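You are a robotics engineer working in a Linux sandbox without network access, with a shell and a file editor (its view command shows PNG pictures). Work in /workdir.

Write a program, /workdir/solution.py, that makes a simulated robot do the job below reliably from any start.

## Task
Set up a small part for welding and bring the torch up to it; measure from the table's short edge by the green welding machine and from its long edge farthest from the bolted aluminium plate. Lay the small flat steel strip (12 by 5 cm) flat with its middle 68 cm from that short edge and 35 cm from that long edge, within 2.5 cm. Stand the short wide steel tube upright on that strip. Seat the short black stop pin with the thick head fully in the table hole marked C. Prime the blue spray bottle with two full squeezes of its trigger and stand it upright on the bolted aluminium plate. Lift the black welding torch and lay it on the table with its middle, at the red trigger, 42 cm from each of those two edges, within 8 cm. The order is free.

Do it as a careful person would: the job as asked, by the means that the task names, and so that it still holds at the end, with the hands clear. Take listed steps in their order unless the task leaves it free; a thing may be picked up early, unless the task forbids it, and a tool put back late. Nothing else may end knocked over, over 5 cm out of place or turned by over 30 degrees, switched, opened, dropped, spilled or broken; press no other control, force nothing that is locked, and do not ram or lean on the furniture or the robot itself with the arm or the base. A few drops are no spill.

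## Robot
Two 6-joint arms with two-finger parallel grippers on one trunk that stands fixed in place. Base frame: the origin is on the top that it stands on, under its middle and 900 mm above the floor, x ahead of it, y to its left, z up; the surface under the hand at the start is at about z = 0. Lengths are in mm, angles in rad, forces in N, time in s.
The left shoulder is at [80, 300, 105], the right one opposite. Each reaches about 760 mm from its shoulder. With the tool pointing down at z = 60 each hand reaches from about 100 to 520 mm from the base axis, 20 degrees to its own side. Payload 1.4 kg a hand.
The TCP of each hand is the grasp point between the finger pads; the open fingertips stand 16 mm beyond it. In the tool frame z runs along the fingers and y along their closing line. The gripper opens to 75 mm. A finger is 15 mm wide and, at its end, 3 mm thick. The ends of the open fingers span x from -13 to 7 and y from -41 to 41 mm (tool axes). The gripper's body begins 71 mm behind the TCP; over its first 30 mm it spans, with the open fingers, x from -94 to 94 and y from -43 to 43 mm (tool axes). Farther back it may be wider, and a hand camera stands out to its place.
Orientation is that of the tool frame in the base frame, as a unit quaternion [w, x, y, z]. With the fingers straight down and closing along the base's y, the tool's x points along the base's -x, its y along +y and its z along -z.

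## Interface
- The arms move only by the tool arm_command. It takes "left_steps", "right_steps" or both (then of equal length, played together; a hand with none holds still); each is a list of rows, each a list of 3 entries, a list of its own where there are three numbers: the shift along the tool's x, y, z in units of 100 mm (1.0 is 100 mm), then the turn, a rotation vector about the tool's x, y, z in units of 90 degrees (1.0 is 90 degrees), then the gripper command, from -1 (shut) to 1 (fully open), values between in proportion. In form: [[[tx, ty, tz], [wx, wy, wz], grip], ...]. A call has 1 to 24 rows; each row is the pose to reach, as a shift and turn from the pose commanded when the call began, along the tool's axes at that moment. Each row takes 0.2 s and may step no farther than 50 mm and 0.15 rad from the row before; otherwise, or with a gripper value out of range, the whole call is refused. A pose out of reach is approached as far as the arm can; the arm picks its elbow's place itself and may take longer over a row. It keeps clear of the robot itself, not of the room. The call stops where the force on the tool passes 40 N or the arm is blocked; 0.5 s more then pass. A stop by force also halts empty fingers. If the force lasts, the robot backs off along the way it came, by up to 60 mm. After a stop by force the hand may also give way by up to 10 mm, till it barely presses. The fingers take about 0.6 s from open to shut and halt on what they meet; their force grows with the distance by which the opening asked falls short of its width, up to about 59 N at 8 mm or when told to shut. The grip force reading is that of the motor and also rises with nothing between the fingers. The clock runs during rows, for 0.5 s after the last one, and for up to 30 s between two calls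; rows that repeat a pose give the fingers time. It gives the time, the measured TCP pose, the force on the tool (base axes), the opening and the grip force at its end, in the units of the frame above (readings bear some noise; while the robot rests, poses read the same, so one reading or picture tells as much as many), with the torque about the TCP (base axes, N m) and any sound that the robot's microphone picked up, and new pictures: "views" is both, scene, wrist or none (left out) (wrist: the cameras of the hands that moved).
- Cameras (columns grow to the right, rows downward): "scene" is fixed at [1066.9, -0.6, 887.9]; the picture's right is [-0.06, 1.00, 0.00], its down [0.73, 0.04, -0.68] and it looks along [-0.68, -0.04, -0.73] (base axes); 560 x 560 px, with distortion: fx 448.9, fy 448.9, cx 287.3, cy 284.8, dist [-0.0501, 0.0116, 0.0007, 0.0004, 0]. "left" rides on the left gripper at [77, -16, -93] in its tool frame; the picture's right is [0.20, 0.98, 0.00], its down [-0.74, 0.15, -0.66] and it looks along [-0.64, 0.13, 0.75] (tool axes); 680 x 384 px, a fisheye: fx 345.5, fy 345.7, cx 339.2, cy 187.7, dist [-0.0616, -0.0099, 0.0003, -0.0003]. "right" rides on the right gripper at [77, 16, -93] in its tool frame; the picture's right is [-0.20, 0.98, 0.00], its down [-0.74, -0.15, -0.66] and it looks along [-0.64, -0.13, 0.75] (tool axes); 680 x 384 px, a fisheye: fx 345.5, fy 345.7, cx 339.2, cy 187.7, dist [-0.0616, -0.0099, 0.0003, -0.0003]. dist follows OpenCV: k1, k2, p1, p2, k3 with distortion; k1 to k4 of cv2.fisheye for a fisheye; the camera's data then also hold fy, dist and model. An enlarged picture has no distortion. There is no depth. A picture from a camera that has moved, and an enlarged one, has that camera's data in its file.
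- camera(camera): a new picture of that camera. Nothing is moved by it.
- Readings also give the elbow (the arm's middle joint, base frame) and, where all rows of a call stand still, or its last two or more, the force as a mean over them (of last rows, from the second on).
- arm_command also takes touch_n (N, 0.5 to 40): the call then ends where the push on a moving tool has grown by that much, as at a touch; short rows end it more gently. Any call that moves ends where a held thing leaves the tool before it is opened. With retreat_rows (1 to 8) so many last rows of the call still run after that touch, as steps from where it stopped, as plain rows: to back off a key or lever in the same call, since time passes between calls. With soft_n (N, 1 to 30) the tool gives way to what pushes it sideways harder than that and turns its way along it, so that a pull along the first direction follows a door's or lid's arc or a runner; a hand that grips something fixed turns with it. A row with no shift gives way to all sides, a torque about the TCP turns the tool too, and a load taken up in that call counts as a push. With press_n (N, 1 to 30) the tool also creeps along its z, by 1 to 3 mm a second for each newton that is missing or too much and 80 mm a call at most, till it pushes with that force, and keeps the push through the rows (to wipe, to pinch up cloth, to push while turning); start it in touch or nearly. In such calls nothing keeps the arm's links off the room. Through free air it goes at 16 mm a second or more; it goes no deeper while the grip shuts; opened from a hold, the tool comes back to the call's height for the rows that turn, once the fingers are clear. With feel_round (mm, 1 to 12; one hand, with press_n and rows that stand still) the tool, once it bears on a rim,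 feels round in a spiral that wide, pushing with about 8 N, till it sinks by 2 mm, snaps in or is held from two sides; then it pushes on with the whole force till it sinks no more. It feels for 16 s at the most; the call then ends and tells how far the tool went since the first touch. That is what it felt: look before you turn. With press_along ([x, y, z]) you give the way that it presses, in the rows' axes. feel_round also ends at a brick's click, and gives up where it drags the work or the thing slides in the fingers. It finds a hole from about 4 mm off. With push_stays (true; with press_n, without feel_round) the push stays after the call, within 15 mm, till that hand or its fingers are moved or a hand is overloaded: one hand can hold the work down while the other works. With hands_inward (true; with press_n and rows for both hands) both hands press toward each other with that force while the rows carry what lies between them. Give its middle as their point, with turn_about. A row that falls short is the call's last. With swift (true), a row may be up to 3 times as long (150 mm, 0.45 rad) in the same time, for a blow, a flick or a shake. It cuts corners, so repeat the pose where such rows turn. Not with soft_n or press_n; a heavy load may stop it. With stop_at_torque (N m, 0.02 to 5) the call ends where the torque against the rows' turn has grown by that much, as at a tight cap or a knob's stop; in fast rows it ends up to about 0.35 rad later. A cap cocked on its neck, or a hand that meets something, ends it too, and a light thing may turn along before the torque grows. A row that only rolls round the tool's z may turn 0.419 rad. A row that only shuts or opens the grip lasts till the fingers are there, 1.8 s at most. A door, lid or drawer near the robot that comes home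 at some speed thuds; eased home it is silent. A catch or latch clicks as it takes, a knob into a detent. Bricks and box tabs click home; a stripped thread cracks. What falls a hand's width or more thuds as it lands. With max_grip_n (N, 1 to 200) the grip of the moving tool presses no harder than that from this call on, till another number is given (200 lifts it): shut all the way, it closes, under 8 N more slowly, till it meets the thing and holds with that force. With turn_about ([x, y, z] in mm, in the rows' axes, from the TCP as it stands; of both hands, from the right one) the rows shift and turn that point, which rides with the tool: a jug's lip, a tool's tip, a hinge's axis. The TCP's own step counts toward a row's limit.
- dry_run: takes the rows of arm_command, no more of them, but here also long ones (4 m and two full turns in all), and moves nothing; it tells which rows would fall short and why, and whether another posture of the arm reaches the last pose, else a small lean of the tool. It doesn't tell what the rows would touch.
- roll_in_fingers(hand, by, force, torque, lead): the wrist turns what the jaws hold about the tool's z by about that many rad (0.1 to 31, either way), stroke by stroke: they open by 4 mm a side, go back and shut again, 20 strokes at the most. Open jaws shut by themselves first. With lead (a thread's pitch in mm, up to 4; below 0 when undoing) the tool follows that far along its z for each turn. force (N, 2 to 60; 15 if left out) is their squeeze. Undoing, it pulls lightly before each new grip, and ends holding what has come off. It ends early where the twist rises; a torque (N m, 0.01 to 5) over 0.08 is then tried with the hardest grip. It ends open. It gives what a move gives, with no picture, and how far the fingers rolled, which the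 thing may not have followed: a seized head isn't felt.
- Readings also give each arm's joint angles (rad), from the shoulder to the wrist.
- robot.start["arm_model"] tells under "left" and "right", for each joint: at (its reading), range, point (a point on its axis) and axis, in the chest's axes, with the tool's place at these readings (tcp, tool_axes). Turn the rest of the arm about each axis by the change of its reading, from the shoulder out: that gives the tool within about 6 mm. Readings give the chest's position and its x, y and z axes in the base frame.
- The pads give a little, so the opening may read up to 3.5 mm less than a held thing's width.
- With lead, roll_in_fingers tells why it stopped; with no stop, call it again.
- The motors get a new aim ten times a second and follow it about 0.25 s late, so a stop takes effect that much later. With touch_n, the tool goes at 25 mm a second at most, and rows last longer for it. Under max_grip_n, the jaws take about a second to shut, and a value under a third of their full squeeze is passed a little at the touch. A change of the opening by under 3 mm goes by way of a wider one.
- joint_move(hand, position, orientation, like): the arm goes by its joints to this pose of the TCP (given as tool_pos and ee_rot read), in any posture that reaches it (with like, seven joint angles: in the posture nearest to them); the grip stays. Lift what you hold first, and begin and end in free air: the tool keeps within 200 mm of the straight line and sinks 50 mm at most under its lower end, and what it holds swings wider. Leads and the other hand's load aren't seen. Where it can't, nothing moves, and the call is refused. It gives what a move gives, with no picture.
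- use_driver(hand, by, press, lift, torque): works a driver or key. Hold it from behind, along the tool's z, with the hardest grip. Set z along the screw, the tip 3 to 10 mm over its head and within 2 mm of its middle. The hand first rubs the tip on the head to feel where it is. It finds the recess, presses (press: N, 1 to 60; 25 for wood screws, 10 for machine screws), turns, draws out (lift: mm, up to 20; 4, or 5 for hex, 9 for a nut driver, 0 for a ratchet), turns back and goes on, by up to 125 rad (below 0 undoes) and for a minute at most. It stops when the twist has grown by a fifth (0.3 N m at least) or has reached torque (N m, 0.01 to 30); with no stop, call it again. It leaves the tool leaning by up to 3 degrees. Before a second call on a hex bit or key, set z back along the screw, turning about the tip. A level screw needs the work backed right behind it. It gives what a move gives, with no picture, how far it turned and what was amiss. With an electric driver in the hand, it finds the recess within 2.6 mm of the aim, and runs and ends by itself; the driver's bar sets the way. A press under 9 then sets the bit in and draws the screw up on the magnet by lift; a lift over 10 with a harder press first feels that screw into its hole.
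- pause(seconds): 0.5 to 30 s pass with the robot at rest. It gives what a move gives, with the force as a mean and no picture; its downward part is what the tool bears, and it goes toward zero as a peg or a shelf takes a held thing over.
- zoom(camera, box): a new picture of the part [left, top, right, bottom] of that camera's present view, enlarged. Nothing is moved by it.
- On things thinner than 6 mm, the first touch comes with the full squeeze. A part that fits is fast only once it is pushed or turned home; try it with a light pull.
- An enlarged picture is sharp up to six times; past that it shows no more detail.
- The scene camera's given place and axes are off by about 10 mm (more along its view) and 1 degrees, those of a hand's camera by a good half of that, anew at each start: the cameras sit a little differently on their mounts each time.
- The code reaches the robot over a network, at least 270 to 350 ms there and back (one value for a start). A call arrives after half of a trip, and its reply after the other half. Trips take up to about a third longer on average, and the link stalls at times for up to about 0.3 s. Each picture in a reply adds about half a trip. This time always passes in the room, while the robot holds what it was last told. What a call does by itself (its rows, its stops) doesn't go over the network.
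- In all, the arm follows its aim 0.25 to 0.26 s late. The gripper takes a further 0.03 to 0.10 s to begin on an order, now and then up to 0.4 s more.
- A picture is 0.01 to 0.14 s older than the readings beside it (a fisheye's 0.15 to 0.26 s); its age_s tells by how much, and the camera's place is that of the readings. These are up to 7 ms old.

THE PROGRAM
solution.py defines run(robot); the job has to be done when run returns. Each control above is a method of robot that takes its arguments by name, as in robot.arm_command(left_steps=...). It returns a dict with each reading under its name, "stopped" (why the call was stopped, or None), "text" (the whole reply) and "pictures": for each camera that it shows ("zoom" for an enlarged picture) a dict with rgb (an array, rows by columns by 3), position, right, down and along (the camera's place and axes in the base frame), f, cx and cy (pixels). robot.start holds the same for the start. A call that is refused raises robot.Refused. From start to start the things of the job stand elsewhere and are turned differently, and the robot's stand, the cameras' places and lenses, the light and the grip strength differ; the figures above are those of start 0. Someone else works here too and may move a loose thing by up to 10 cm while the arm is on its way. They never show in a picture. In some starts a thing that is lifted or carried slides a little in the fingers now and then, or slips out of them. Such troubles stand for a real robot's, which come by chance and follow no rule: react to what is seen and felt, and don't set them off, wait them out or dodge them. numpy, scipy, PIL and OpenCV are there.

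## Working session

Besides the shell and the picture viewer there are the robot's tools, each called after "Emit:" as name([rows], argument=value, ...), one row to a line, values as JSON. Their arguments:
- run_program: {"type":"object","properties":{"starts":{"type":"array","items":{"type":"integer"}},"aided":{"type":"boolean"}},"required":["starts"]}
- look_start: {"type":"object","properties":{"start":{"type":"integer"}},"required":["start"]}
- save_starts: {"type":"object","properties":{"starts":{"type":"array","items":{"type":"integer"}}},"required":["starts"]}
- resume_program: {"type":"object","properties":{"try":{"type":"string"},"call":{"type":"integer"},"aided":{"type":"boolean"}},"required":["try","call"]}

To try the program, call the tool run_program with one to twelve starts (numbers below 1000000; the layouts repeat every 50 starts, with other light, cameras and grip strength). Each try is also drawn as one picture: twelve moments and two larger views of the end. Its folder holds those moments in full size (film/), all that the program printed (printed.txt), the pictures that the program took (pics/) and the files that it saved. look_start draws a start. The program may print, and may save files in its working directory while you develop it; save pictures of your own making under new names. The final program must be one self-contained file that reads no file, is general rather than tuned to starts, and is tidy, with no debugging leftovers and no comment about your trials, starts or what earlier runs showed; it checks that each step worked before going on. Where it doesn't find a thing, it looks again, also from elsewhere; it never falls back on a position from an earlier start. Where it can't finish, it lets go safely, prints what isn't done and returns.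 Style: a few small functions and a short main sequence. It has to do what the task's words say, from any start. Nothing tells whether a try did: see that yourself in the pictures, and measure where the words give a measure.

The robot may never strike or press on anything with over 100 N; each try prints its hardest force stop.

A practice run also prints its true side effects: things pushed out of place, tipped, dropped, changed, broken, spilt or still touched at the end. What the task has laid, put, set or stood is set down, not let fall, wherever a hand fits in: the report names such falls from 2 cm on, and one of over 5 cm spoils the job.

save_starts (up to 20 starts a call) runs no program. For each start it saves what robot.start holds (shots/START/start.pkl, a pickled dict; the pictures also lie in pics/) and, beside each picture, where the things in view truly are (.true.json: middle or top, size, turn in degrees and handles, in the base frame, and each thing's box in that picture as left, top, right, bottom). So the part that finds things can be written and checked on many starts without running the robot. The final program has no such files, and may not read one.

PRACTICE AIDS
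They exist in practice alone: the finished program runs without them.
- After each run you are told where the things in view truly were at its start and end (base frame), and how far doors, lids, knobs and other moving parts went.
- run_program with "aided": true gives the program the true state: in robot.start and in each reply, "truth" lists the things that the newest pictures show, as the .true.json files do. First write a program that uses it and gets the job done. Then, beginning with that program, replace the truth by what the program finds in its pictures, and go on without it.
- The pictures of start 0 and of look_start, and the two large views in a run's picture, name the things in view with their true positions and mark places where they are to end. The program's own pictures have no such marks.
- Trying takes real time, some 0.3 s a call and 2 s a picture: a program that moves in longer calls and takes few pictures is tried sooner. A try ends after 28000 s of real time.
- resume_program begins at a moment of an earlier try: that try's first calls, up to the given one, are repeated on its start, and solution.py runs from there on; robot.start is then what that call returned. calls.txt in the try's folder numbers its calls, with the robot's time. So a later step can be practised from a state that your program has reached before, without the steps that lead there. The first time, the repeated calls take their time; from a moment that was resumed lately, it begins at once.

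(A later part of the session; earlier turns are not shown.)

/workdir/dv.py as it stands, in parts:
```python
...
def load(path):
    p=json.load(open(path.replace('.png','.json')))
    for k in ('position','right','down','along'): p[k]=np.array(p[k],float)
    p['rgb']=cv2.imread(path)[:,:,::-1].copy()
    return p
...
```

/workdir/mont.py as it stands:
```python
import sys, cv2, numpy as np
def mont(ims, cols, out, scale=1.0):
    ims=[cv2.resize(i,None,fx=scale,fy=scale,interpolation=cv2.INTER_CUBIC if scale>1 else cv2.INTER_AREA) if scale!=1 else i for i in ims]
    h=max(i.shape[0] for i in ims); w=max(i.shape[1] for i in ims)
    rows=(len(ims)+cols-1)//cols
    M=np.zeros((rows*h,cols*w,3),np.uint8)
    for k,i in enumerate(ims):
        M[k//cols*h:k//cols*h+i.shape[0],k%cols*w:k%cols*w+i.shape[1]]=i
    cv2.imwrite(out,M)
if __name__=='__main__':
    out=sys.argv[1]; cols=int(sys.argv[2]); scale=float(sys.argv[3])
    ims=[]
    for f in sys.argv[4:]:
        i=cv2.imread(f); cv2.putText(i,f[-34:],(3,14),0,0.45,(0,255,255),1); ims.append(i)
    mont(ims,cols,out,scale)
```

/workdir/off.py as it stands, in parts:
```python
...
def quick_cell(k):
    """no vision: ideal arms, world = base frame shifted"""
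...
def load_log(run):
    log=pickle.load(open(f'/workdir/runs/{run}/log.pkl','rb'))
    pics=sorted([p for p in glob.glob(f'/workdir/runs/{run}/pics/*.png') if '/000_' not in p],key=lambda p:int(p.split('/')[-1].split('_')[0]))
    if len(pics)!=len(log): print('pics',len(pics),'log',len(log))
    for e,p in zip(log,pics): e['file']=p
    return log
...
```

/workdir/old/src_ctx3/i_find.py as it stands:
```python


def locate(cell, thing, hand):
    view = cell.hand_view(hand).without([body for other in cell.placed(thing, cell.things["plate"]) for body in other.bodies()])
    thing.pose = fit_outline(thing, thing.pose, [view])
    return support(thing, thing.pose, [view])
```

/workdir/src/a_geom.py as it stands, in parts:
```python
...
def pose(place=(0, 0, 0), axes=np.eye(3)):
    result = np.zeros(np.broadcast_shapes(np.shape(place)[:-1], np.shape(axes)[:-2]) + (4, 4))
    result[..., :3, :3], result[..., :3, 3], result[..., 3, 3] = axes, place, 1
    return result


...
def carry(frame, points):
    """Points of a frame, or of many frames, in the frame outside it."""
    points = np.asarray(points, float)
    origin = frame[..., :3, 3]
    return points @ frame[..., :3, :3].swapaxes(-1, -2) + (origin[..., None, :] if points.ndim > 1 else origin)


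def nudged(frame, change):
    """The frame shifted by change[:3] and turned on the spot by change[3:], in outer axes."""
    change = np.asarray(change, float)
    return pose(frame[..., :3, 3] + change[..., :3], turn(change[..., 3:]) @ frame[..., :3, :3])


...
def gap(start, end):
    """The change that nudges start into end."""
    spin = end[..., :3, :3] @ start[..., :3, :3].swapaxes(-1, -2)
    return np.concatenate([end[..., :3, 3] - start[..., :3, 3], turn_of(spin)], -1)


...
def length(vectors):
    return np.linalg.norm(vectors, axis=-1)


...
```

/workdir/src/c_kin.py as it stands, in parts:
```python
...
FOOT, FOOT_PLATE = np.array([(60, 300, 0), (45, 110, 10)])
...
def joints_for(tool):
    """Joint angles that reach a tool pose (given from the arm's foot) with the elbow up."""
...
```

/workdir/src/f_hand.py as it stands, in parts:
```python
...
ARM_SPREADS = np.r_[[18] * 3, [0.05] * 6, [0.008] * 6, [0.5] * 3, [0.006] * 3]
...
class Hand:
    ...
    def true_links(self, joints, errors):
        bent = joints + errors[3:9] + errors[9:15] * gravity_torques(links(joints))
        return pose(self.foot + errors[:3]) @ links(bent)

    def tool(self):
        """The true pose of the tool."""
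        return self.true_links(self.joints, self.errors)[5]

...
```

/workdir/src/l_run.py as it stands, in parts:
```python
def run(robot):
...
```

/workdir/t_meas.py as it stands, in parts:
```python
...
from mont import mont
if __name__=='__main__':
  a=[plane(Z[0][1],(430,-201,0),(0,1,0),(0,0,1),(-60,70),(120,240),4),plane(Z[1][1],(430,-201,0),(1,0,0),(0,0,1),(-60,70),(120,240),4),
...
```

```bash
cd /workdir && cat src/i_find.py src/j_handle.py
```

```text
# ---------------------------------------------------------------- keeping track of the things

SURE, LEAST = 0.6, 0.45
# What the hands can reach, from the robot's origin: as a rectangle, and as squares (middle, half size) to enlarge.
WORK_AREA = np.array([(110, -480), (560, 330)])
OVERVIEW = [((320, -220, 50), 230), ((340, 130, 20), 210), ((590, -30, 30), 240)]
TALL, LOW = ("bottle", "pendant"), ("torch", "pin", "strip", "tube")


def ground(cell, thing, frame):
    """The height of what lies under the middle of the thing in this pose."""
    below = at_height(carry(frame, thing.middle), 3)[None]
    return max([0.0] + [other.top() for other in cell.placed(thing) if other.flat and other.distance(below)[0] < 0])


def unhidden(cell, thing, views):
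    bodies = [body for other in cell.placed(thing) if not other.flat for body in other.bodies()]
    return [view.without(bodies) for view in views]


def search(cell, thing, views, area, rests):
    """The support and the pose of the best match for the thing within a rectangle."""
    guesses = [raised(guess, ground(cell, thing, guess)) for guess in likely_places(thing, views, *area, rests, 8)]
    frames = [fit_outline(thing, guess, views, reaches=(8 + 6 * (thing.radius > 150), 8, 5, 3, 2)) for guess in guesses]
    return max([(0.0, None)] + [(support(thing, frame, views), frame) for frame in frames], key=lambda entry: entry[0])


def spot(cell, thing, views, everywhere=False):
    """Find the thing in the views: where it was, else round about, standing or toppled. Tells whether it was found."""
    views, best, corners = unhidden(cell, thing, views), (0.0, None), []
    if thing.pose is not None:
        frame = fit_outline(thing, thing.pose, views)
        best = support(thing, frame, views) + 0.05, frame
        corners += [thing.place()[:2] - 190, thing.place()[:2] + 190]
    if everywhere or thing.pose is None:
        corners += list(cell.origin[:2] + WORK_AREA)
    for rests in (thing.rests[:1], thing.rests[1:]):
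        if rests and best[0] < SURE:
            best = max(best, search(cell, thing, views, (np.min(corners, 0), np.max(corners, 0)), rests), key=lambda entry: entry[0])
    if best[0] >= LEAST:
        thing.pose = best[1]
    return best[0] >= LEAST


def locate(cell, thing, hand):
    """Look at the thing from the hand and from the scene camera; gives how far it is from where it was thought to be."""
    expected = thing.pose
    if not spot(cell, thing, [cell.hand_view(hand), cell.scene_view(thing.place(), thing.radius + 110)]):
        raise Failed(f"the {thing.name} is not where it was")
    return differs(thing, expected, thing.pose)


def fit_held(thing, tool, hold, views):
    """The pose of a load on the tool: about as it was taken, unless it clearly has slid or swung in the fingers."""
    in_tool_axes = np.kron(np.eye(2), tool[:3, :3].T)

    def fitted(change, free):
        pivot = nudged(tool, change @ in_tool_axes)
        frame = fit_outline(thing, pivot @ hold, views, np.diag(free) @ in_tool_axes, pivot, (5, 3, 2, 2))
        return support(thing, frame, views), inv(tool) @ frame

    still = fitted(np.zeros(6), (2, 1.5, 0.02, 1e-4, 1e-4, 0.02))
    slides = [fitted((x, 0, z, 0, swing, 0), (3, 1.5, 3, 1e-3, 0.08, 0.02))
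              for x, z, swing in product((0, 8, -8), (0, 8), (0, 0.2, -0.2)) if still[0] < SURE + 0.15]
    return max([(still[0] + 0.12, still[1]), (LEAST, hold)] + slides, key=lambda entry: entry[0])[1]


def locate_held(cell, hand):
    """See how the load sits in the fingers now; gives the pictures."""
    thing = hand.load
    if not hand.holds():
        raise Failed(f"the {thing.name} slipped out")
    views = [cell.hand_view(hand), cell.scene_view(carry(hand.held(), thing.middle), thing.radius + 70)]
    hand.hold = fit_held(thing, hand.tool(), hand.hold, unhidden(cell, thing, views))
    return [view.without([carry(hand.held(), points) for points in thing.solids]) for view in views]


def find_hole_c(cell, views):
    """The big hole within reach that is marked C, or None while the mark doesn't show."""
    holes = cell.holes[np.round(cell.holes.sum(2) / PITCH) % 2 == 0]
    holes = holes[(np.clip(holes[:, :2], *(cell.origin[:2] + WORK_AREA)) == holes[:, :2]).all(1)]
    scores = [max(marked_c(view, hole) for view in views) for hole in holes]
    return holes[np.argmax(scores)] if max(scores) > 0.7 else None


def green_share(view):
    """The share of the picture that is green against its own whites."""
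    colours = cv2.GaussianBlur(view.log, (0, 0), 2).reshape(-1, 3)
    white = np.median(colours[colours.sum(1) >= np.percentile(colours.sum(1), 75)], 0)
    red, green, blue = (colours - white).T
    return np.mean(green > np.maximum(red, blue) + 0.05)


def find_welder(cell):
    """The side (1 is left) on which the green machine stands beyond the table, or None if the pictures don't tell."""
    green = {}
    for hand in cell.hands:
        if visit(cell, hand, hand.lookouts[0]):
            green[hand.side] = green_share(cell.hand_view(hand))
        rest(cell, hand)
    return next((side for side in green if green[side] > 0.002 + 3 * green.get(-side, 0)), None)


def survey(cell):
    """Look over the table from the scene camera and from both hands, and find all that is on it."""
    things = cell.things
    for _ in range(1 if all(hand.resting for hand in cell.hands) else 2):
        views = [cell.scene_view(cell.origin + middle, half) for middle, half in OVERVIEW]
        views += [cell.hand_view(hand) for hand in cell.hands]
        for name in TALL:
            spot(cell, things[name], views, True)
        rest(cell)
    for hand in cell.hands:
        views += [cell.hand_view(hand) for lookout in hand.lookouts[1:-1] if visit(cell, hand, lookout)]
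        rest(cell, hand)
    if things["plate"].pose is None:
        things["plate"].pose = find_plate(things["plate"], unhidden(cell, things["plate"], views), cell.holes, cell.seen)
    for name in TALL + LOW:
        if not spot(cell, things[name], views, True):
            things[name].pose = None
    if cell.hole_c is None:
        cell.hole_c = find_hole_c(cell, unhidden(cell, things["plate"], views))
    if cell.welder_side is None:
        cell.welder_side = find_welder(cell)


def measured(cell, from_short, from_long):
    """The point at these distances from the short edge by the welding machine and the long edge far from the plate."""
    middle, half = cell.holes.mean((0, 1)), np.array(TABLE_HOLES) * PITCH / 2
    sides = np.sign(middle[0] - cell.things["plate"].place()[0]), cell.welder_side
    return middle + (*(sides * (half - (from_long, from_short))), 0)


# ---------------------------------------------------------------- handling

STRIP_PLACE, TORCH_PLACE = (680, 350), (420, 420)


def take_bearing(cell, hand, goal):
    """A level hand's camera sees no holes: learn the arm's errors near such a goal with the hand rolled on its side."""
    tools = np.array([raised(backed(goal, back), rise) @ pose(axes=turn((0, 0, roll)))
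                      for back, rise, roll in product((30, 60, 100), (0, -40), (-1.6, 1.6))])
    tools = tools[margins(cell, hand, tools, hand.opening, under_way=True) > 12]
    if goal[2, 2] > -0.6 and len(tools):
        travel(cell, hand, tools[extent(goal, tools).argmin()])
        cell.hand_view(hand)


def reach_for(cell, thing, hand, tool, opening):
    """Bring the open fingers round the thing, looking at it on the way; backs out and gives False if it has moved."""
    rest(cell, cell.other(hand))
    take_bearing(cell, hand, backed(thing.pose @ tool, BACK))
    travel(cell, hand, backed(thing.pose @ tool, BACK))
    entry = hand.tool()
    for back, leeway in ((NEAR, 12), (0, 8), (0, 5)):
        if locate(cell, thing, hand) > leeway:
            break
        if hand.asked != opening:
            hand.set_grip(opening)
        goal = backed(thing.pose @ tool, back)
        if extent(hand.tool(), goal) > 10 and all(hand.move(backed(goal, 1), touch_n=12) for _ in range(2)):
            break
        hand.settle(goal, 1.3)
    else:
        return True
    withdraw(hand, entry)
    return False


def withdraw(hand, goal=None):
    hand.move(backed(hand.tool(), BACK) if goal is None else goal, 20)
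    hand.set_grip(WIDE_OPEN)


def pick_up(cell, thing, ends):
    """Grip the thing in a way that also suits one of the ends, first making room if need be; gives the hand."""
    for _ in range(5):
        choice = choose_grip(cell, thing, ends)
        if choice is None:
            make_room(cell, thing, ends)
        elif reach_for(cell, thing, choice[0], choice[1].skew @ choice[2], choice[1].opening):
            return take_hold(thing, *choice)
    raise Failed(f"no hand got to the {thing.name}")


def take_hold(thing, hand, grip, tool):
    hand.set_grip(0)
    if not -5 < hand.opening - grip.width < 2.5:
        raise Failed(f"the fingers missed the {thing.name}")
    offset = carry(inv(hand.tool()), (thing.pose @ grip.skew @ tool)[:3, 3])
    hand.load, hand.grip, hand.hold = thing, grip, pose(offset * (1, 0, 1)) @ inv(tool)
    return hand


def lift(cell, hand, height=LIFT):
    """Raise the load straight up to this height above what it stood on."""
    bottom = carry(hand.held(), hand.load.points)[:, 2].min() - ground(cell, hand.load, hand.held())
    if bottom < height - 10:
        hand.move(raised(hand.tool(), height - bottom), 15)
        locate_held(cell, hand)
        hand.load.was_lifted = True


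def set_down(cell, hand, end):
    hand.settle(raised(end, 7) @ inv(hand.hold), 1.5)
    hand.press(5, 9)
    if hand.held()[2, 3] > end[2, 3] + 6:
        raise Failed(f"something is in the way under the {hand.load.name}")


def let_go(hand, height):
    """Open the fingers from a load that stands at this height, and draw them back."""
    thing, frame = hand.load, hand.held()
    thing.pose, hand.load = upright(*frame[:2, 3], height, yaw_of(frame)), None
    hand.set_grip(hand.grip.opening)
    withdraw(hand)


def put_down(cell, hand, ends, lower=set_down):
    """Carry the load to the end that suits its hold best, see that the place is as it was, and leave it there."""
    thing = hand.load
    lift(cell, hand)
    merits = end_worths(cell, hand, thing, inv(hand.hold), hand.grip.opening, raised(ends, 3))
    if merits.max() == -np.inf:
        raise Failed(f"the {thing.name} can't be put down as it is held")
    end = ends[merits.argmax()]
    travel(cell, hand, raised(end, HOVER - min(end[2, 3], 0)) @ inv(hand.hold))
    views = locate_held(cell, hand)
    for other in cell.placed(cell.things["plate"]):
        if other.distance(end[None, :3, 3])[0] < 30:
            spot(cell, other, views)
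    if room_at(cell, thing, end[None])[0] < 2 or abs(ground(cell, thing, end) - max(end[2, 3], 0)) > 1:
        raise Failed(f"the place for the {thing.name} has changed")
    lower(cell, hand, end)
    let_go(hand, end[2, 3])
    locate(cell, thing, hand)


def move_thing(cell, thing, ends, lower=set_down):
    put_down(cell, pick_up(cell, thing, ends), ends, lower)


def spun(place):
    return np.array([upright(*place, yaw) for yaw in ALL_ROUND])


def parking(cell, thing):
    """Poses on free spots of the table near the thing, out of the way of the job."""
    spots = cell.holes.reshape(-1, 3) + (PITCH / 2, PITCH / 2, 0)
    spots = spots[(abs(spots - cell.origin - (290, 0, 0)) < (150, 330, 1)).all(1)]
    for place, clear in ((measured(cell, *STRIP_PLACE), 130), (cell.hole_c, 80)):
        spots = spots if place is None else spots[length(spots - place) > clear]
    room = room_at(cell, thing, pose(spots) @ upright(0, 0, 0, yaw_of(thing.pose)))
    costs = length(spots - thing.place()) - 10 * np.minimum(room, 70)
    return np.concatenate([spun(spot)[::2] for spot in spots[np.argsort(costs)[:6]]])


def make_room(cell, thing, ends):
    """Move aside what keeps the hands from the thing or from its place; if nothing does, move the thing to where there is more room."""
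    loose = [other for other in cell.placed(thing) if other.name in ("tube", "pin", "strip")]
    for other in sorted(loose, key=lambda other: other.radius):
        frame, other.pose = other.pose, None
        helps = choose_grip(cell, thing, ends)
        other.pose = frame
        if helps and choose_grip(cell, other, parking(cell, other)):
            return move_thing(cell, other, parking(cell, other))
    if not choose_grip(cell, thing, parking(cell, thing)):
        raise Failed(f"no hand can move the {thing.name} from where it is")
    return move_thing(cell, thing, parking(cell, thing))


def make_safe(cell):
    """After a mishap: set down what a hand still holds, and get the fingers clear."""
    for hand in cell.hands:
        if hand.holds():
            with suppress(Failed, cell.robot.Refused):
                put_down(cell, hand, parking(cell, hand.load))
        if hand.holds():
            hand.press(5, 24)
            let_go(hand, ground(cell, hand.load, hand.held()))
        elif not hand.resting:
            if hand.load:
                hand.load.pose, hand.load = upright(*hand.held()[:2, 3], 0, yaw_of(hand.held())), None
            if hand.asked == 0:
                hand.set_grip(hand.opening + 20)
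            withdraw(hand)
```

```bash
cd /workdir && cat src/k_steps.py src/l_run.py src/x_debug.py src/y_run.py build.sh ed.py off.py
```

```text
# ---------------------------------------------------------------- the steps of the job

SQUEEZES = backed(tools_at([(15.5, 0, 150)], ACROSS, (1.45, 1.55)), 5)
TRIGGER_OUT, TRIGGER_IN = 63.0, 51.0
PIN_DEPTH = 22.0
PECKS = np.r_[np.zeros((2, 2)), circle(1.7, 6), circle(3.3, 10)]
TORCH_TRIGGER = (58, -20, 0)


def best_squeeze(cell, frame):
    """The worth, the hand and the tool pose of the best way to squeeze the trigger of the bottle in this pose."""
    tools, bottle = frame @ SQUEEZES, cell.things["bottle"]
    merits = np.array([worth(hand, tools, work_margins(cell, hand, tools, WIDE_OPEN, (bottle,))) for hand in cell.hands])
    h, k = np.unravel_index(merits.argmax(), merits.shape)
    return merits.max(), cell.hands[h], SQUEEZES[k]


def squeeze(hand, frame, tool):
    """Work the trigger once, with the hand following so that the bottle stays; tells whether the pump was heard."""
    clicks = hand.clicks
    for opening in (TRIGGER_OUT + 2, 0, TRIGGER_OUT + 2, WIDE_OPEN):
        hand.asked = opening
        shift = (np.clip(opening, TRIGGER_IN, TRIGGER_OUT) - TRIGGER_OUT) / 2
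        hand.play(np.array([frame @ pose((shift, 0, 0)) @ tool] * 4))
    return hand.clicks > clicks


def seat(cell, hand, end):
    """Try the pin's tip on the hole, and round about it, until it sinks; then press it home."""
    for count, shift in enumerate(PECKS):
        above = pose((*shift, PIN_DEPTH + 5)) @ end
        hand.settle(above @ inv(hand.hold), 0.7)
        if count % 6 < 2:
            locate_held(cell, hand)
            hand.settle(above @ inv(hand.hold), 0.7)
        hand.press(6, 7)
        if hand.held()[2, 3] < -6:
            break
    else:
        raise Failed("the pin did not find its hole")
    hand.press(15, 10)
    if hand.held()[2, 3] > 2.5 - PIN_DEPTH:
        locate_held(cell, hand)
    if hand.held()[2, 3] > 2.5 - PIN_DEPTH:
        raise Failed("the pin did not go home")


def stand_bottle(cell, bottle):
    middle = cell.things["plate"].place()
    ends = spun(at_height(middle + 15 * unit(cell.hands[0].foot - middle), cell.things["plate"].top()))
    merits = np.array([best_squeeze(cell, end)[0] for end in ends])
    move_thing(cell, bottle, ends[merits >= merits.max() - 3])


def prime_bottle(cell, bottle):
    if not bottle_stands(cell, bottle) or best_squeeze(cell, bottle.pose)[0] < 8:
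        stand_bottle(cell, bottle)
        rest(cell)
    for _ in range(3):
        merit, hand, tool = best_squeeze(cell, bottle.pose)
        if merit > 0 and reach_for(cell, bottle, hand, tool, WIDE_OPEN):
            break
    else:
        raise Failed("no hand got to the trigger")
    while cell.squeezes < 2 and squeeze(hand, bottle.pose, tool):
        cell.squeezes += 1
        locate(cell, bottle, hand)
        hand.settle(bottle.pose @ tool, 1.3)
    withdraw(hand)
    locate(cell, bottle, hand)


def lay_strip(cell, strip):
    tube = cell.things["tube"]
    if tube.pose is not None and ground(cell, tube, tube.pose) > 0 and strip.distance(tube.place()[None])[0] < 25:
        move_thing(cell, tube, parking(cell, tube))
    move_thing(cell, strip, spun(measured(cell, *STRIP_PLACE)))


def stand_tube(cell, tube):
    strip = cell.things["strip"]
    if not strip_lies(cell, strip):
        raise Failed("the strip is not in its place")
    move_thing(cell, tube, spun(at_height(strip.place(), strip.top())))


def seat_pin(cell, pin):
    if cell.hole_c is None:
        survey(cell)
    if cell.hole_c is None or pin.pose is None:
        raise Failed("hole C or the pin is not to be seen")
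    move_thing(cell, pin, spun(at_height(cell.hole_c, -PIN_DEPTH)), seat)


def lay_torch(cell, torch):
    ends = [upright(*measured(cell, *TORCH_PLACE), yaw_of(torch.pose) + swing) for swing in (0, -0.2, 0.2)]
    ends = np.array(ends) @ inv(pose(TORCH_TRIGGER))
    hand = pick_up(cell, torch, ends)
    lift(cell, hand, 60)
    put_down(cell, hand, ends)


def bottle_stands(cell, bottle):
    plate = cell.things["plate"]
    return bottle.stands() and abs(bottle.place() - plate.place())[:2].max() < 60


def bottle_primed(cell, _):
    return cell.squeezes >= 2


def strip_lies(cell, strip):
    return strip.stands() and length(strip.pose[:3, 3] - measured(cell, *STRIP_PLACE)) < 14


def tube_stands(cell, tube):
    strip = cell.things["strip"]
    return tube.stands() and strip.stands() and (abs(carry(inv(strip.pose), tube.place())[:2]) < (35, 9)).all()


def pin_seated(cell, pin):
    return pin.stands() and cell.hole_c is not None and length(pin.pose[:3, 3] - at_height(cell.hole_c, -PIN_DEPTH)) < 4


def torch_lies(cell, torch):
    return torch.was_lifted and torch.stands() and length(carry(torch.pose, TORCH_TRIGGER) - measured(cell, *TORCH_PLACE)) < 50


Step = namedtuple("Step", "words thing work done")
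STEPS = [Step("stand the bottle on the plate", "bottle", stand_bottle, bottle_stands),
         Step("prime the bottle", "bottle", prime_bottle, bottle_primed),
         Step("lay the strip in its place", "strip", lay_strip, strip_lies),
         Step("stand the tube on the strip", "tube", stand_tube, tube_stands),
         Step("seat the pin in hole C", "pin", seat_pin, pin_seated),
         Step("lay the torch in its place", "torch", lay_torch, torch_lies)]
MOST_TRIES, MOST_ROUNDS = 6, 14


def is_done(cell, step):
    return cell.measurable() and step.done(cell, cell.things[step.thing])


def carry_out(cell, step):
    thing = cell.things[step.thing]
    if thing.pose is None or not cell.measurable():
        raise Failed(f"the {thing.name} or its place is not to be seen")
    step.work(cell, thing)
    rest(cell)
    if not is_done(cell, step):
        raise Failed(f"the try to {step.words} did not work out")


def run(robot):
    cell, tries = Cell(robot), Counter()
    for _ in range(MOST_ROUNDS):
        try:
            survey(cell)
            steps = [step for step in STEPS if not is_done(cell, step) and tries[step] < MOST_TRIES]
            if not steps:
                break
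            for step in steps:
                tries[step] += 1
                carry_out(cell, step)
        except (Failed, robot.Refused) as trouble:
            print("Looking again:", trouble)
            make_safe(cell)
    for step in STEPS:
        print("Done:" if is_done(cell, step) else "NOT done:", step.words)


# ================= development only
import pickle, time, traceback, functools
np.set_printoptions(precision=1, suppress=True, linewidth=200)
NAMES = dict(strip='steel coupon', tube='tube offcut', pin='short stop pin', bottle='anti-spatter spray', torch='welding torch', pendant='control pendant', plate='aluminium adapter plate')
class D: truth = {}; fresh = {}; n = 0; log = []; last = None; cell = None; G = np.eye(4); t = 0; where = []
def gd(a, b):
    g = gap(a, b); return np.r_[g[:3], np.degrees(g[3:])]
def watch(robot):
    def take(r):
        D.fresh = {t['name']: t for t in r.get('truth') or []}; D.truth.update(D.fresh); D.last = r; D.t = r.get('t', D.t)
    take(robot.start)
    for name in ('arm_command', 'camera', 'zoom', 'pause', 'dry_run'):
        def call(_f=getattr(robot, name), _name=name, **kw):
            r = _f(**kw); D.n += 1; take(r)
            for c, p in (r.get('pictures') or {}).items(): p['call'] = D.n
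            if _name == 'dry_run' and 'short' in r['text']: print('   #%d dry:' % D.n, r['text'][:130])
            if _name == 'arm_command':
                if r['stopped'] or any('out of reach' in k for k in r): print('   #%d stop:' % D.n, str(r['stopped'])[:70], [(k, r[k]) for k in r if 'reach' in k])
                for k in r:
                    if 'sound' in k or 'heard' in k or 'feel' in k or 'felt' in k: print('   #%d' % D.n, k, r[k])
            return r
        setattr(robot, name, call)
def true_pose(name):
    t = D.truth.get(NAMES[name])
    if not t: return None
    c = np.array(t.get('centre', t.get('top'))); yaw = np.radians(t['yaw'])
    if name == 'strip': F = upright(c[0], c[1], c[2] - 3, yaw + np.pi / 2)
    if name == 'tube': F = upright(c[0], c[1], c[2] - 15)
    if name == 'pin': F = upright(c[0], c[1], c[2] - 32)
    if name == 'bottle': F = upright(c[0], c[1], c[2] - 112.5, yaw + np.pi) @ pose((-8.5, 0, 0))
    if name == 'torch': F = upright(c[0], c[1], c[2] - 17, yaw + np.radians(135)) @ upright(-64.4, 31.6, 0, -0.014)
    if name == 'pendant': F = upright(c[0] - 11, c[1], 0, yaw + np.pi / 2)
    if name == 'plate': F = upright(c[0] - 10, c[1] - 9, 0)
    return D.G @ F
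def off(thing, frame=None):
    T = true_pose(thing.name); frame = thing.pose if frame is None else frame
    if T is None or frame is None: return 'no truth'
    y = (yaw_of(frame) - yaw_of(T) + thing.period / 2) % thing.period - thing.period / 2 if thing.period else 0
    return '%s yaw %.1f tilt %s%s' % (carry(frame, thing.middle) - carry(T, thing.middle), np.degrees(y), D.truth[NAMES[thing.name]].get('tilt'), '' if NAMES[thing.name] in D.fresh else ' (old)')
def anchor(cell):
    D.cell = cell
    if 'welding table' in D.truth:
        C = np.array([331.8, -187.4 + D.truth['welding table']['top'][1] + 10, 0])
        nodes = [PITCH * np.array([i, j, 0]) for i in range(-20, 20) for j in range(-20, 20) if (i + j) % 2 == 0]
        D.G = pose(min(nodes, key=lambda n: length(n - C - cell.origin)) - C); D.dy = C[1] + 187.4
        print('origin error', cell.origin - D.G[:3, 3])
def after(owner, name, say):
    f = getattr(owner, name) if isinstance(owner, type) else owner[name]
    @functools.wraps(f)
    def g(*a, **k):
        D.where.append(name)
        try: r = f(*a, **k)
        finally: D.where.pop()
        say(r, *a, **k); return r
    setattr(owner, name, g) if isinstance(owner, type) else owner.__setitem__(name, g)
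def keep(view, cell, *a):
    D.views = D.views[-3:] + [view]
    D.log.append(dict(call=D.n, where=list(D.where), pose=view.pose, cover=cv2.imencode('.png', view.cover.astype(np.uint16))[1], reg=view.doubt is not None, G=D.G, truth=dict(D.truth), fresh=list(D.fresh),
                      hand=getattr(a[0], 'name', None), things={n: t.pose for n, t in cell.things.items()},
                      hands={h.name: dict(tool=h.tool(), opening=h.opening, load=h.load and h.load.name, hold=h.hold, n=len(h.sightings)) for h in cell.hands}))
    pickle.dump(D.log, open('log.pkl', 'wb'))
after(Cell, 'hand_view', keep); after(Cell, 'scene_view', keep)
def P(*a): print('#%d %.0fs' % (D.n, D.t), *a, flush=True)
def say_grip(r, cell, thing, ends):
    if r is None: return P('grip', thing.name, 'NONE')
    hand, grip, tool = r; T = thing.pose @ tool; z = T[:3, 2]; m = end_worths(cell, hand, thing, tool, grip.opening, ends); end = ends[m.argmax()]
    P('grip', thing.name, hand.name, 'w', grip.width, 'o', grip.opening, 'heading %.0f lean %.2f' % (np.degrees(yaw_of(T[:, [1, 0]]) - np.pi / 2), np.arccos(min(1, -z[2]))),
      'margin %.0f' % work_margins(cell, hand, (thing.pose @ grip.skew @ tool)[None], grip.opening)[0], 'end', carry(inv(D.G), end[:3, 3]), '%.0f worth %.0f' % (np.degrees(yaw_of(end)), m.max()))
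def say_spot(r, cell, thing, views, *a):
    P(D.where[-1:], thing.name, 'found' if r else 'LOST', '' if thing.pose is None else '%.2f %s%s' % (support(thing, thing.pose, unhidden(cell, thing, views)), off(thing), '' if thing.stands() else ' LYING'), 'searched' * D.searched); D.searched = 0
def say_held(r, cell, hand):
    h = inv(hand.hold); P('held', hand.load.name, hand.opening, '%.2f' % support(hand.load, hand.held(), D.views[-2:]), off(hand.load, hand.held()), 'est tilt %.1f' % np.degrees(np.arccos(min(1, hand.held()[2, 2]))), 'tcp', h[:3, 3])
def say_survey(r, cell):
    P('survey: plate', off(cell.things['plate']), 'C', None if cell.hole_c is None else carry(inv(D.G), cell.hole_c) - (331.8, -187.4 + D.dy, 0), 'welder', cell.welder_side,
      cell.measurable() and carry(inv(D.G), measured(cell, *STRIP_PLACE)) - (250, -80 + D.dy, 0), 'cpu %.0f' % time.process_time())
G_ = globals(); D.searched = 0; D.views = []; D.dy = 0
after(G_, 'choose_grip', say_grip)
after(G_, 'route', lambda r, *a: len(r) > 1 and P('route via', len(r) - 1))
after(G_, 'search', lambda *a: setattr(D, 'searched', 1))
after(G_, 'spot', say_spot); after(G_, 'locate_held', say_held); after(G_, 'survey', say_survey)
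for n_ in ('locate', 'put_down', 'take_bearing', 'find_welder'): after(G_, n_, lambda *a, **k: None)
after(G_, 'squeeze', lambda r, *a: P('squeeze', r))
after(Hand, 'press', lambda r, h, f, *a: P('pressed', f, h.load and carry(inv(D.G), h.held()[:3, 3]), D.last[h.name + '_contact_force']))
after(Hand, 'play', lambda r, h, *a, **k: h.asked == 0 and not h.load and P('shut', h.opening))
def say_look(v, h):
    if 'find_welder' in D.where:
        P('green', h.name, '%.4f' % green_share(v))
    if 'take_bearing' in D.where: P('bearing', v.doubt is not None)
after(Hand, 'look', say_look)
after(Cell, '__init__', lambda r, cell, robot: anchor(cell))


real_run = run
def run(robot):
    watch(robot)
    try: real_run(robot)
    except Exception: traceback.print_exc()
    P('END cpu %.0f' % time.process_time()); print((' ' * 150 + '\n') * 40)
#!/bin/bash
# ./build.sh [extra dev part ...] -> solution.py
cd /workdir; cat src/[a-w]_*.py "$@" > solution.py; python3 -m py_compile solution.py
def sub(p,*pairs):
    p='/workdir/src/'+p; s=open(p).read()
    for a,b in zip(pairs[::2],pairs[1::2]):
        assert a in s,(p,a); s=s.replace(a,b)
    open(p,'w').write(s)
def cut(p,start,end,new):
    p='/workdir/src/'+p; s=open(p).read(); a=s.index(start); b=s.index(end,a+1) if end else len(s)
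    open(p,'w').write(s[:a]+new+s[b:])
"""offline harness: a Cell without a robot"""
import glob,pickle,json,sys,time,io,contextlib
exec(''.join(open(f).read() for f in sorted(glob.glob('/workdir/src/[a-w]_*.py'))+['/workdir/src/x_debug.py']))
class Fake:
    def __init__(s,k):
        s.start=pickle.load(open(f'/workdir/shots/{k}/start.pkl','rb'))
        s.start['truth']=[t for c in ('left','right','scene') for t in json.load(open(f'/workdir/shots/{k}/pics/000_{c}.true.json'))['things']]
def quick_cell(k):
    """no vision: ideal arms, world = base frame shifted"""
    r=Fake(k); D.truth={t['name']:t for t in r.start['truth']}; D.dy=D.truth['welding table']['top'][1]+10; D.G=np.eye(4)
    D.truth.setdefault('control pendant', dict(centre=[231, -375 + D.dy, 33], yaw=-88))
    D.truth.setdefault('welding torch', dict(centre=[404, 88 + D.dy, 17], yaw=118))
    learn=Hand.learn; Hand.learn=lambda s,v:v
    c=Cell.__new__(Cell); c.robot=r; c.things=make_things(); c.origin=np.zeros(3); c.hands=[Hand(r,n,c.origin) for n in ('right','left')]; Hand.learn=learn
    for n,t in c.things.items(): t.pose=true_pose(n)
    return c
def put(h,T): h.joints=h.joints_at(T)
def quiet(f,*a):
    with contextlib.redirect_stdout(io.StringIO()): return f(*a)
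from dv import load
from mont import mont
def load_log(run):
    log=pickle.load(open(f'/workdir/runs/{run}/log.pkl','rb'))
    pics=sorted([p for p in glob.glob(f'/workdir/runs/{run}/pics/*.png') if '/000_' not in p],key=lambda p:int(p.split('/')[-1].split('_')[0]))
    if len(pics)!=len(log): print('pics',len(pics),'log',len(log))
    for e,p in zip(log,pics): e['file']=p
    return log
def view_of(e,masked=True):
    p=load(e['file']); v=View(p); v.rgb=p['rgb']; v.pose=e['pose']
    if 'hidden' in e: v.centre=v.centre+.5
    if masked and 'hidden' in e: v.cover[np.unpackbits(e['hidden'])[:v.cover.size].reshape(v.cover.shape)>0]=0
    elif masked: v.cover=cv2.imdecode(e['cover'],-1).astype(np.float32)
    D.truth=e['truth']; D.G=e['G']; D.fresh=e['fresh']; return v
def canvas(v,k=1):
    im=np.uint8(255*(v.rgb/255)**.7)[:,:,::-1].copy(); m=v.cover<9000; im[m]=im[m]*.6+(60,0,60)
    return cv2.resize(im,None,fx=k,fy=k,interpolation=cv2.INTER_CUBIC)
def draw(im,v,th,F,k=1,col=(0,255,0)):
    p,w,c=outline(v,th,F)[:3]; px,nr=edge_normals(v,carry(F,p),w@F[:3,:3].T)
    for a,n in zip(px,nr):
        if np.isfinite(a+n).all(): a=(a+.5)*k-.5; cv2.line(im,tuple((a*16).astype(int).tolist()),tuple(((a+n*2)*16).astype(int).tolist()),col,1,cv2.LINE_AA,4)
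    return im
def label(im,t): cv2.putText(im,str(t),(5,22),0,.7,(0,255,255),2); return im
```

```bash
cd /workdir && cat t_sight.py; ls runs | tail -30; cat t_b.py | head -60
```

```text
from off import *
run=sys.argv[1]; log=load_log(run); S={'left':[],'right':[]}
st={h:View(load(f'runs/{run}/pics/000_{h}.png')) for h in S}
for e in log:
    if e['hand']:
        v=view_of(e,False); n=register(v,3,20)
        if len(n): S[e['hand']].append(dict(call=e['call'],told=v.told,pose=v.pose,doubt=v.doubt,n=len(n),model=e['pose'],load=e['hands'][e['hand']]['load'],tool=e['hands'][e['hand']]['tool'],where=e['where']))
pickle.dump(S,open(f'runs/{run}/sight.pkl','wb'))
007_start1
008_start0
009_start1
010_start0
011_start0
011_start1
011_start5
012_start0
013_start0
014_start1
014_start13
014_start17
014_start5
015_start13
016_start52
016_start53
016_start54
016_start58
016_start60
016_start64
016_start66
016_start68
016_start71
016_start73
016_start75
016_start79
017_start0
017_start1
018_start0
018_start5
from off import *
T=make_things(); ims=[]; name=sys.argv[1]; S=int(sys.argv[2]); k=int(sys.argv[3])
for r in sys.argv[4:]:
    log=load_log(r); n=0
    V=[view_of(e) for e in log]; F=true_pose(name); F=fit_outline(T[name],F,V[1:-1])
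    for e,v in zip(log,V):
        c=v.project(carry(F,T[name].middle))
        if np.isfinite(sample(v.log,c)).all() and n<5:
            im=canvas(v,k); draw(im,v,T[name],F,k); n+=1
            ims.append(label(cv2.getRectSubPix(im,(S,S),((c+.5)*k).tolist()),'%s %.2f'%(e['call'],support(T[name],F,[v]))))
mont(ims,1600//S,'viz/a.png',1)
```

```bash
cd /workdir && cat > t_cal.py <<'EOF'
from off import *
def replay(run,name,noise_f,verbose=False):
    S=pickle.load(open(f'runs/{run}/sight.pkl','rb'))[name]
    k=int(run.split('start')[1])%50
    c=quick_cell(k); h=[h for h in c.hands if h.name==name][0]
    log=load_log(run); G=log[0]['G']; h.foot=h.foot+G[:3,3]
    told_mount=h.told_mount
    # mount from late model: pose = tool @ mount
    h.mount=inv(S[-1]['tool'])@S[-1]['model']
    pre=[];post=[]
    for s in S:
        read=s['told']@inv(told_mount)
        h.joints=joints_for(pose(-FOOT*(1,h.side,1))@read)
        def err():
            cam=h.tool()@nudged(h.mount,h.errors[15:]); tip=inv(h.mount)[:3,3]
            return carry(cam,tip)-carry(s['pose'],tip), np.degrees(length(gap(cam,s['pose'])[3:]))
        a=err()
        h.sightings.append((h.joints,s['pose'],6*s['doubt']))
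        joints, cameras, doubts = (np.array(column) for column in zip(*h.sightings))
        noise,fac=noise_f(length(joints-h.joints),np.arange(len(joints))[::-1])
        noise=noise[:,None]*np.repeat([0.25,0.001],3)
        weights = inv(np.linalg.cholesky(fac*doubts + np.eye(6) * noise[:, None] ** 2))
        def misses(amounts):
            errors = amounts * ARM_SPREADS
            expected = h.true_links(joints, errors)[:, 5] @ nudged(h.mount, errors[15:])
            return np.r_[(weights @ gap(expected, cameras)[..., None]).ravel(), amounts]
        h.errors = least_squares(misses, h.errors / ARM_SPREADS, loss="soft_l1", f_scale=2).x * ARM_SPREADS
        b=err(); pre.append(a[0]); post.append(b[0])
        if verbose: print(s['call'],s['n'],s['load'],s['tool'][:3,3]-G[:3,3],'pre',a[0],'%.2f'%a[1],'post',b[0],'%.2f'%b[1],'sd',np.sqrt(np.diag(s['doubt']))[:3])
    return np.array(pre)[3:],np.array(post)[3:]
W={'now':lambda d,age:(1+2*d,1),
   'steep':lambda d,age:(1+10*d,1),
   'steep30':lambda d,age:(1+30*d,1),
   'age':lambda d,age:((1+6*d)*np.sqrt(1+age),1),
   'age2':lambda d,age:((.5+6*d)*np.sqrt(1+age),.3),
   'age3':lambda d,age:((.5+10*d)*(1+.3*age),.3),}
if __name__=='__main__':
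  if len(sys.argv)>1: replay(sys.argv[1],sys.argv[2],W[sys.argv[3]],True)
  else:
    for w,f in W.items():
        out=[replay(r,n,f) for r in ('018_start0','018_start5') for n in ('right','left')]
        pre,post=(length(np.concatenate([o[i] for o in out])) for i in (0,1))
        print(w,len(pre),'pre',np.percentile(pre,[50,80,95,100]),'post',np.percentile(post,[50,80,95,100]),flush=True)
EOF
OMP_NUM_THREADS=1 python3 t_cal.py & OMP_NUM_THREADS=1 python3 t_cal.py 018_start5 right now | head -70; wait
```

```text
4 53 None [ 397.4 -297.3  131.3] pre [ 0.5  0.  -0.4] 3.84 post [ 0. -0.  0.] 0.01 sd [0.4 0.5 0.4]
13 84 None [ 229.6 -321.8  149.5] pre [-0.3  2.8 -1.2] 0.29 post [ 0. -0.  0.] 0.03 sd [0.3 0.5 0.3]
16 96 None [ 214.8 -256.1  146.2] pre [-0.1  0.4  0.6] 0.30 post [ 0.1 -0.1  0.1] 0.06 sd [0.3 0.3 0.3]
19 104 None [ 281.9 -181.   182.5] pre [ 1.  -0.   0.9] 0.23 post [ 0.3 -0.1  0.2] 0.07 sd [0.3 0.4 0.4]
28 43 None [ 192.9 -432.3  193.8] pre [-1.8  0.5 -0.1] 0.48 post [ 0.2  0.7 -0.2] 0.23 sd [0.6 0.8 0.8]
70 9 None [493.  -79.6 173.5] pre [ 1.7 -2.1  0.9] 0.41 post [-0.1 -0.5 -0.3] 0.13 sd [1.1 1.  2.1]
111 50 None [ 248.8 -178.    83.4] pre [0.2 0.8 0.4] 0.35 post [ 0.4 -0.   0.2] 0.14 sd [0.3 0.3 0.3]
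116 36 None [ 248.8 -176.5   54.1] pre [ 0.5 -0.5  0.3] 0.14 post [ 0.2 -0.3  0.2] 0.10 sd [0.4 0.3 0.3]
120 27 None [ 249.2 -177.1   16.2] pre [-0.6  0.7 -0. ] 0.15 post [-0.3  0.4  0. ] 0.13 sd [0.4 0.4 0.3]
125 35 strip [ 251.6 -174.5   54.6] pre [-0.3 -0.5  0.6] 0.13 post [-0.2 -0.3  0.5] 0.11 sd [0.4 0.3 0.3]
134 46 None [ 250.  -176.4   86. ] pre [ 0.  -0.3  0.1] 0.08 post [ 0.  -0.3  0.1] 0.07 sd [0.4 0.3 0.3]
140 85 None [ 237.2 -319.3  149.9] pre [-0.1 -0.7 -0.8] 0.25 post [-0.  -0.3 -0.4] 0.16 sd [0.3 0.4 0.3]
144 98 None [ 197.5 -257.5  147.6] pre [-0.1 -0.1 -0.2] 0.13 post [ 0.  -0.2 -0.2] 0.06 sd [0.3 0.3 0.3]
146 101 None [ 261.9 -182.   180.9] pre [-0.1  0.6  0.1] 0.17 post [-0.   0.3 -0.1] 0.04 sd [0.3 0.4 0.4]
155 46 None [ 249.2 -176.6   81.8] pre [-0.   0.5  0.5] 0.26 post [-0.1  0.4  0.2] 0.17 sd [0.4 0.3 0.3]
160 36 None [ 249.2 -174.5   54.6] pre [ 0.2  0.4 -0.1] 0.11 post [ 0.1  0.3 -0.1] 0.10 sd [0.4 0.3 0.3]
164 25 None [ 249.9 -175.    16.9] pre [-0.3  0.2  0.1] 0.06 post [-0.2  0.1  0.1] 0.05 sd [0.5 0.4 0.3]
168 37 strip [ 250.7 -173.7   54.3] pre [-0.3  0.   0.4] 0.15 post [-0.3  0.1  0.3] 0.14 sd [0.4 0.3 0.3]
177 47 None [ 250.1 -175.7   83.6] pre [ 0.4 -0.9  0.2] 0.14 post [ 0.3 -0.8  0.2] 0.13 sd [0.4 0.3 0.3]
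183 75 None [ 228.8 -328.3  143.7] pre [-0.1 -0.5 -0.6] 0.30 post [-0.   0.  -0.4] 0.21 sd [0.3 0.5 0.3]
187 102 None [ 205.6 -257.9  143.7] pre [-0.1 -0.1 -0.3] 0.20 post [ 0.  -0.3 -0.3] 0.20 sd [0.3 0.3 0.3]
189 101 None [ 274.5 -177.5  180.7] pre [-0.   0.7  0.3] 0.10 post [0.  0.4 0.2] 0.04 sd [0.3 0.4 0.4]
198 45 None [ 249.  -176.3   82.9] pre [-0.   0.3  0.1] 0.24 post [-0.   0.3 -0.1] 0.17 sd [0.4 0.3 0.3]
202 38 None [ 249.1 -174.9   56.2] pre [0.1 0.3 0. ] 0.11 post [0.1 0.3 0. ] 0.10 sd [0.4 0.3 0.3]
206 27 None [ 249.7 -174.9   16.1] pre [ 0.4 -0.5 -0. ] 0.18 post [ 0.4 -0.4  0. ] 0.16 sd [0.5 0.4 0.3]
210 36 strip [ 250.3 -174.    53.9] pre [ 0.  -0.6  0.5] 0.12 post [ 0.  -0.6  0.5] 0.11 sd [0.4 0.3 0.3]
219 47 None [ 248.8 -175.7   84.6] pre [ 0.4 -0.5  0.2] 0.06 post [ 0.4 -0.5  0.2] 0.05 sd [0.4 0.3 0.3]
225 75 None [ 229.2 -330.6  143.1] pre [-0.3 -0.4 -0.6] 0.27 post [-0.1  0.2 -0.4] 0.17 sd [0.3 0.5 0.3]
228 98 None [ 194.3 -239.2  143.6] pre [-0.2  0.4  0.1] 0.23 post [-0.1  0.1  0. ] 0.14 sd [0.3 0.3 0.3]
230 100 None [ 273.4 -190.5  178.7] pre [-0.1  0.5  0.3] 0.09 post [-0.1  0.4  0.2] 0.05 sd [0.3 0.4 0.4]
239 46 None [ 248.2 -175.8   81.8] pre [0.1 0.4 0.1] 0.22 post [ 0.1  0.4 -0. ] 0.15 sd [0.4 0.3 0.3]
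245 35 None [ 248.9 -174.7   53.9] pre [ 0.3 -0.1  0.1] 0.04 post [ 0.3 -0.1  0.1] 0.04 sd [0.4 0.3 0.3]
249 27 None [ 249.2 -175.1   17.3] pre [ 0.3 -0.6 -0.2] 0.21 post [ 0.3 -0.5 -0.1] 0.20 sd [0.5 0.3 0.3]
253 37 strip [ 250.5 -174.7   55.9] pre [-0.3 -0.6  0.5] 0.14 post [-0.3 -0.6  0.5] 0.14 sd [0.4 0.3 0.3]
262 48 None [ 250.4 -175.5   85.8] pre [-0.1 -0.2  0.1] 0.06 post [-0.1 -0.2  0.1] 0.06 sd [0.4 0.3 0.3]
268 73 None [ 231.3 -321.6  145.1] pre [-0.1 -0.5 -0.8] 0.25 post [ 0.   0.1 -0.5] 0.16 sd [0.3 0.5 0.3]
272 92 None [ 207.3 -259.5  146.4] pre [-0.3  0.3 -0.3] 0.24 post [-0.1  0.  -0.3] 0.16 sd [0.3 0.3 0.3]
274 100 None [ 259.2 -174.4  176. ] pre [0.  0.1 0.5] 0.15 post [0.1 0.1 0.4] 0.09 sd [0.3 0.4 0.4]
283 49 None [ 245.9 -177.1   83.1] pre [-0.   0.4  0.3] 0.24 post [-0.   0.4  0.1] 0.17 sd [0.4 0.3 0.2]
288 36 None [ 248.7 -174.8   54.4] pre [0.1 0.3 0. ] 0.12 post [0.1 0.3 0. ] 0.12 sd [0.4 0.3 0.3]
292 26 None [ 248.7 -175.8   16.6] pre [ 0.4 -0.4 -0.1] 0.19 post [ 0.4 -0.4 -0.1] 0.17 sd [0.5 0.4 0.4]
297 35 strip [ 251.7 -172.8   54.4] pre [ 0.1 -0.5  0.4] 0.13 post [ 0.1 -0.4  0.4] 0.13 sd [0.4 0.3 0.3]
306 48 None [ 250.1 -175.1   84.7] pre [-0.   0.1  0. ] 0.04 post [-0.   0.1  0. ] 0.04 sd [0.4 0.3 0.3]
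312 83 None [ 230.5 -324.6  147. ] pre [-0.4 -0.5 -0.7] 0.22 post [-0.3  0.1 -0.4] 0.12 sd [0.3 0.5 0.3]
317 98 None [ 202.  -252.3  145. ] pre [-0.4  0.3 -0.2] 0.13 post [-0.3  0.1 -0.2] 0.08 sd [0.3 0.3 0.3]
319 99 None [ 275.3 -179.9  176.3] pre [0.1 0.2 0.1] 0.23 post [0.1 0.1 0.1] 0.18 sd [0.3 0.4 0.4]
328 47 None [ 248.5 -176.    83.1] pre [0.2 0.6 0.1] 0.22 post [ 0.2  0.5 -0. ] 0.16 sd [0.4 0.3 0.3]
333 37 None [ 250.2 -174.7   55.3] pre [ 0.5 -0.6 -0.2] 0.17 post [ 0.5 -0.5 -0.2] 0.16 sd [0.4 0.3 0.3]
338 25 None [ 250.7 -174.    16.5] pre [-0.7  0.8 -0.1] 0.11 post [-0.7  0.8 -0.1] 0.11 sd [0.5 0.3 0.3]
342 36 strip [ 251.4 -173.    54.8] pre [-0.3 -0.2  0.4] 0.04 post [-0.2 -0.2  0.4] 0.05 sd [0.4 0.3 0.3]
351 45 None [ 249.6 -175.2   85.2] pre [0.2 0.2 0.2] 0.11 post [0.2 0.2 0.2] 0.11 sd [0.4 0.3 0.3]
357 68 None [ 217.8 -328.4  142.9] pre [-0.  -0.4 -0.8] 0.27 post [ 0.1  0.3 -0.6] 0.16 sd [0.3 0.5 0.3]
360 104 None [ 197.8 -239.8  143.4] pre [-0.4  0.6  0. ] 0.23 post [-0.2  0.2 -0.1] 0.14 sd [0.3 0.3 0.3]
362 99 None [ 271.1 -188.4  180.4] pre [-0.1  0.2  0.1] 0.05 post [-0.1  0.2  0.1] 0.02 sd [0.3 0.4 0.4]
372 70 None [ 229.4 -314.1  142.3] pre [ 0.   0.1 -0.4] 0.17 post [ 0.2  0.4 -0.3] 0.10 sd [0.3 0.5 0.3]
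375 98 None [ 195.1 -246.4  140.9] pre [-0.3  0.6 -0.2] 0.23 post [-0.2  0.3 -0.3] 0.14 sd [0.3 0.3 0.3]
377 104 None [ 277.3 -171.7  180.7] pre [-0.   0.4  0.3] 0.12 post [-0.   0.3  0.3] 0.06 sd [0.3 0.4 0.4]
387 78 None [ 224.8 -314.4  145.2] pre [-0.1 -0.4 -0.7] 0.16 post [ 0.1  0.1 -0.5] 0.10 sd [0.3 0.5 0.3]
391 103 None [ 205.4 -255.1  144.7] pre [-0.4  0.3 -0. ] 0.17 post [-0.2  0.1 -0.1] 0.10 sd [0.3 0.3 0.3]
393 102 None [ 274.7 -175.8  181.3] pre [-0.1  0.5 -0.1] 0.10 post [-0.   0.5 -0.1] 0.07 sd [0.3 0.4 0.4]
403 72 None [ 234.4 -316.4  142.4] pre [ 0.   0.2 -0.7] 0.09 post [ 0.2  0.6 -0.6] 0.04 sd [0.3 0.5 0.3]
407 104 None [ 195.6 -246.1  144.3] pre [-0.4  0.4 -0.2] 0.23 post [-0.3  0.1 -0.3] 0.15 sd [0.3 0.3 0.3]
409 98 None [ 273.1 -185.4  175.6] pre [-0.3  0.4  0.4] 0.10 post [-0.3  0.4  0.4] 0.04 sd [0.3 0.4 0.4]
419 70 None [ 236.9 -321.1  144.7] pre [-0.1 -0.5 -0.7] 0.17 post [ 0.1 -0.1 -0.5] 0.12 sd [0.3 0.5 0.3]
423 96 None [ 202.3 -253.4  141. ] pre [-0.3  0.6 -0.4] 0.22 post [-0.2  0.3 -0.4] 0.14 sd [0.3 0.3 0.3]
425 107 None [ 265.7 -178.4  183.2] pre [0.1 0.3 0.5] 0.11 post [0.1 0.3 0.4] 0.04 sd [0.3 0.4 0.4]
435 66 None [ 235.2 -329.4  145.1] pre [-0.4 -0.1 -0.5] 0.15 post [-0.2  0.3 -0.3] 0.10 sd [0.3 0.5 0.3]
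439 100 None [ 201.5 -250.8  145.4] pre [-0.3  0.7 -0.2] 0.19 post [-0.1  0.5 -0.2] 0.11 sd [0.3 0.3 0.3]
441 107 None [ 264.8 -173.5  178.6] pre [-0.1  0.3  0.4] 0.10 post [-0.1  0.2  0.3] 0.04 sd [0.3 0.4 0.4]
451 74 None [ 235.2 -312.3  142.1] pre [-0.1  0.2 -0.4] 0.10 post [ 0.1  0.6 -0.3] 0.09 sd [0.3 0.5 0.3]
now 276 pre [0.7 1.1 2.8 9.3] post [0.5 0.9 2.3 3.9]
steep 276 pre [ 0.9  1.3  2.7 10.4] post [0.3 0.6 1.  2.7]
steep30 276 pre [ 1.2  2.   3.2 13.1] post [0.2 0.4 0.7 2.4]
age 276 pre [ 1.1  1.7  2.6 10.9] post [0.2 0.4 0.7 2.6]
age2 276 pre [ 1.1  1.7  2.7 10.7] post [0.2 0.3 0.6 2.4]
age3 276 pre [ 1.2  2.2  3.2 11.6] post [0.1 0.2 0.5 2.2]Exception ignored on flushing sys.stdout:
BrokenPipeError: [Errno 32] Broken pipe
```

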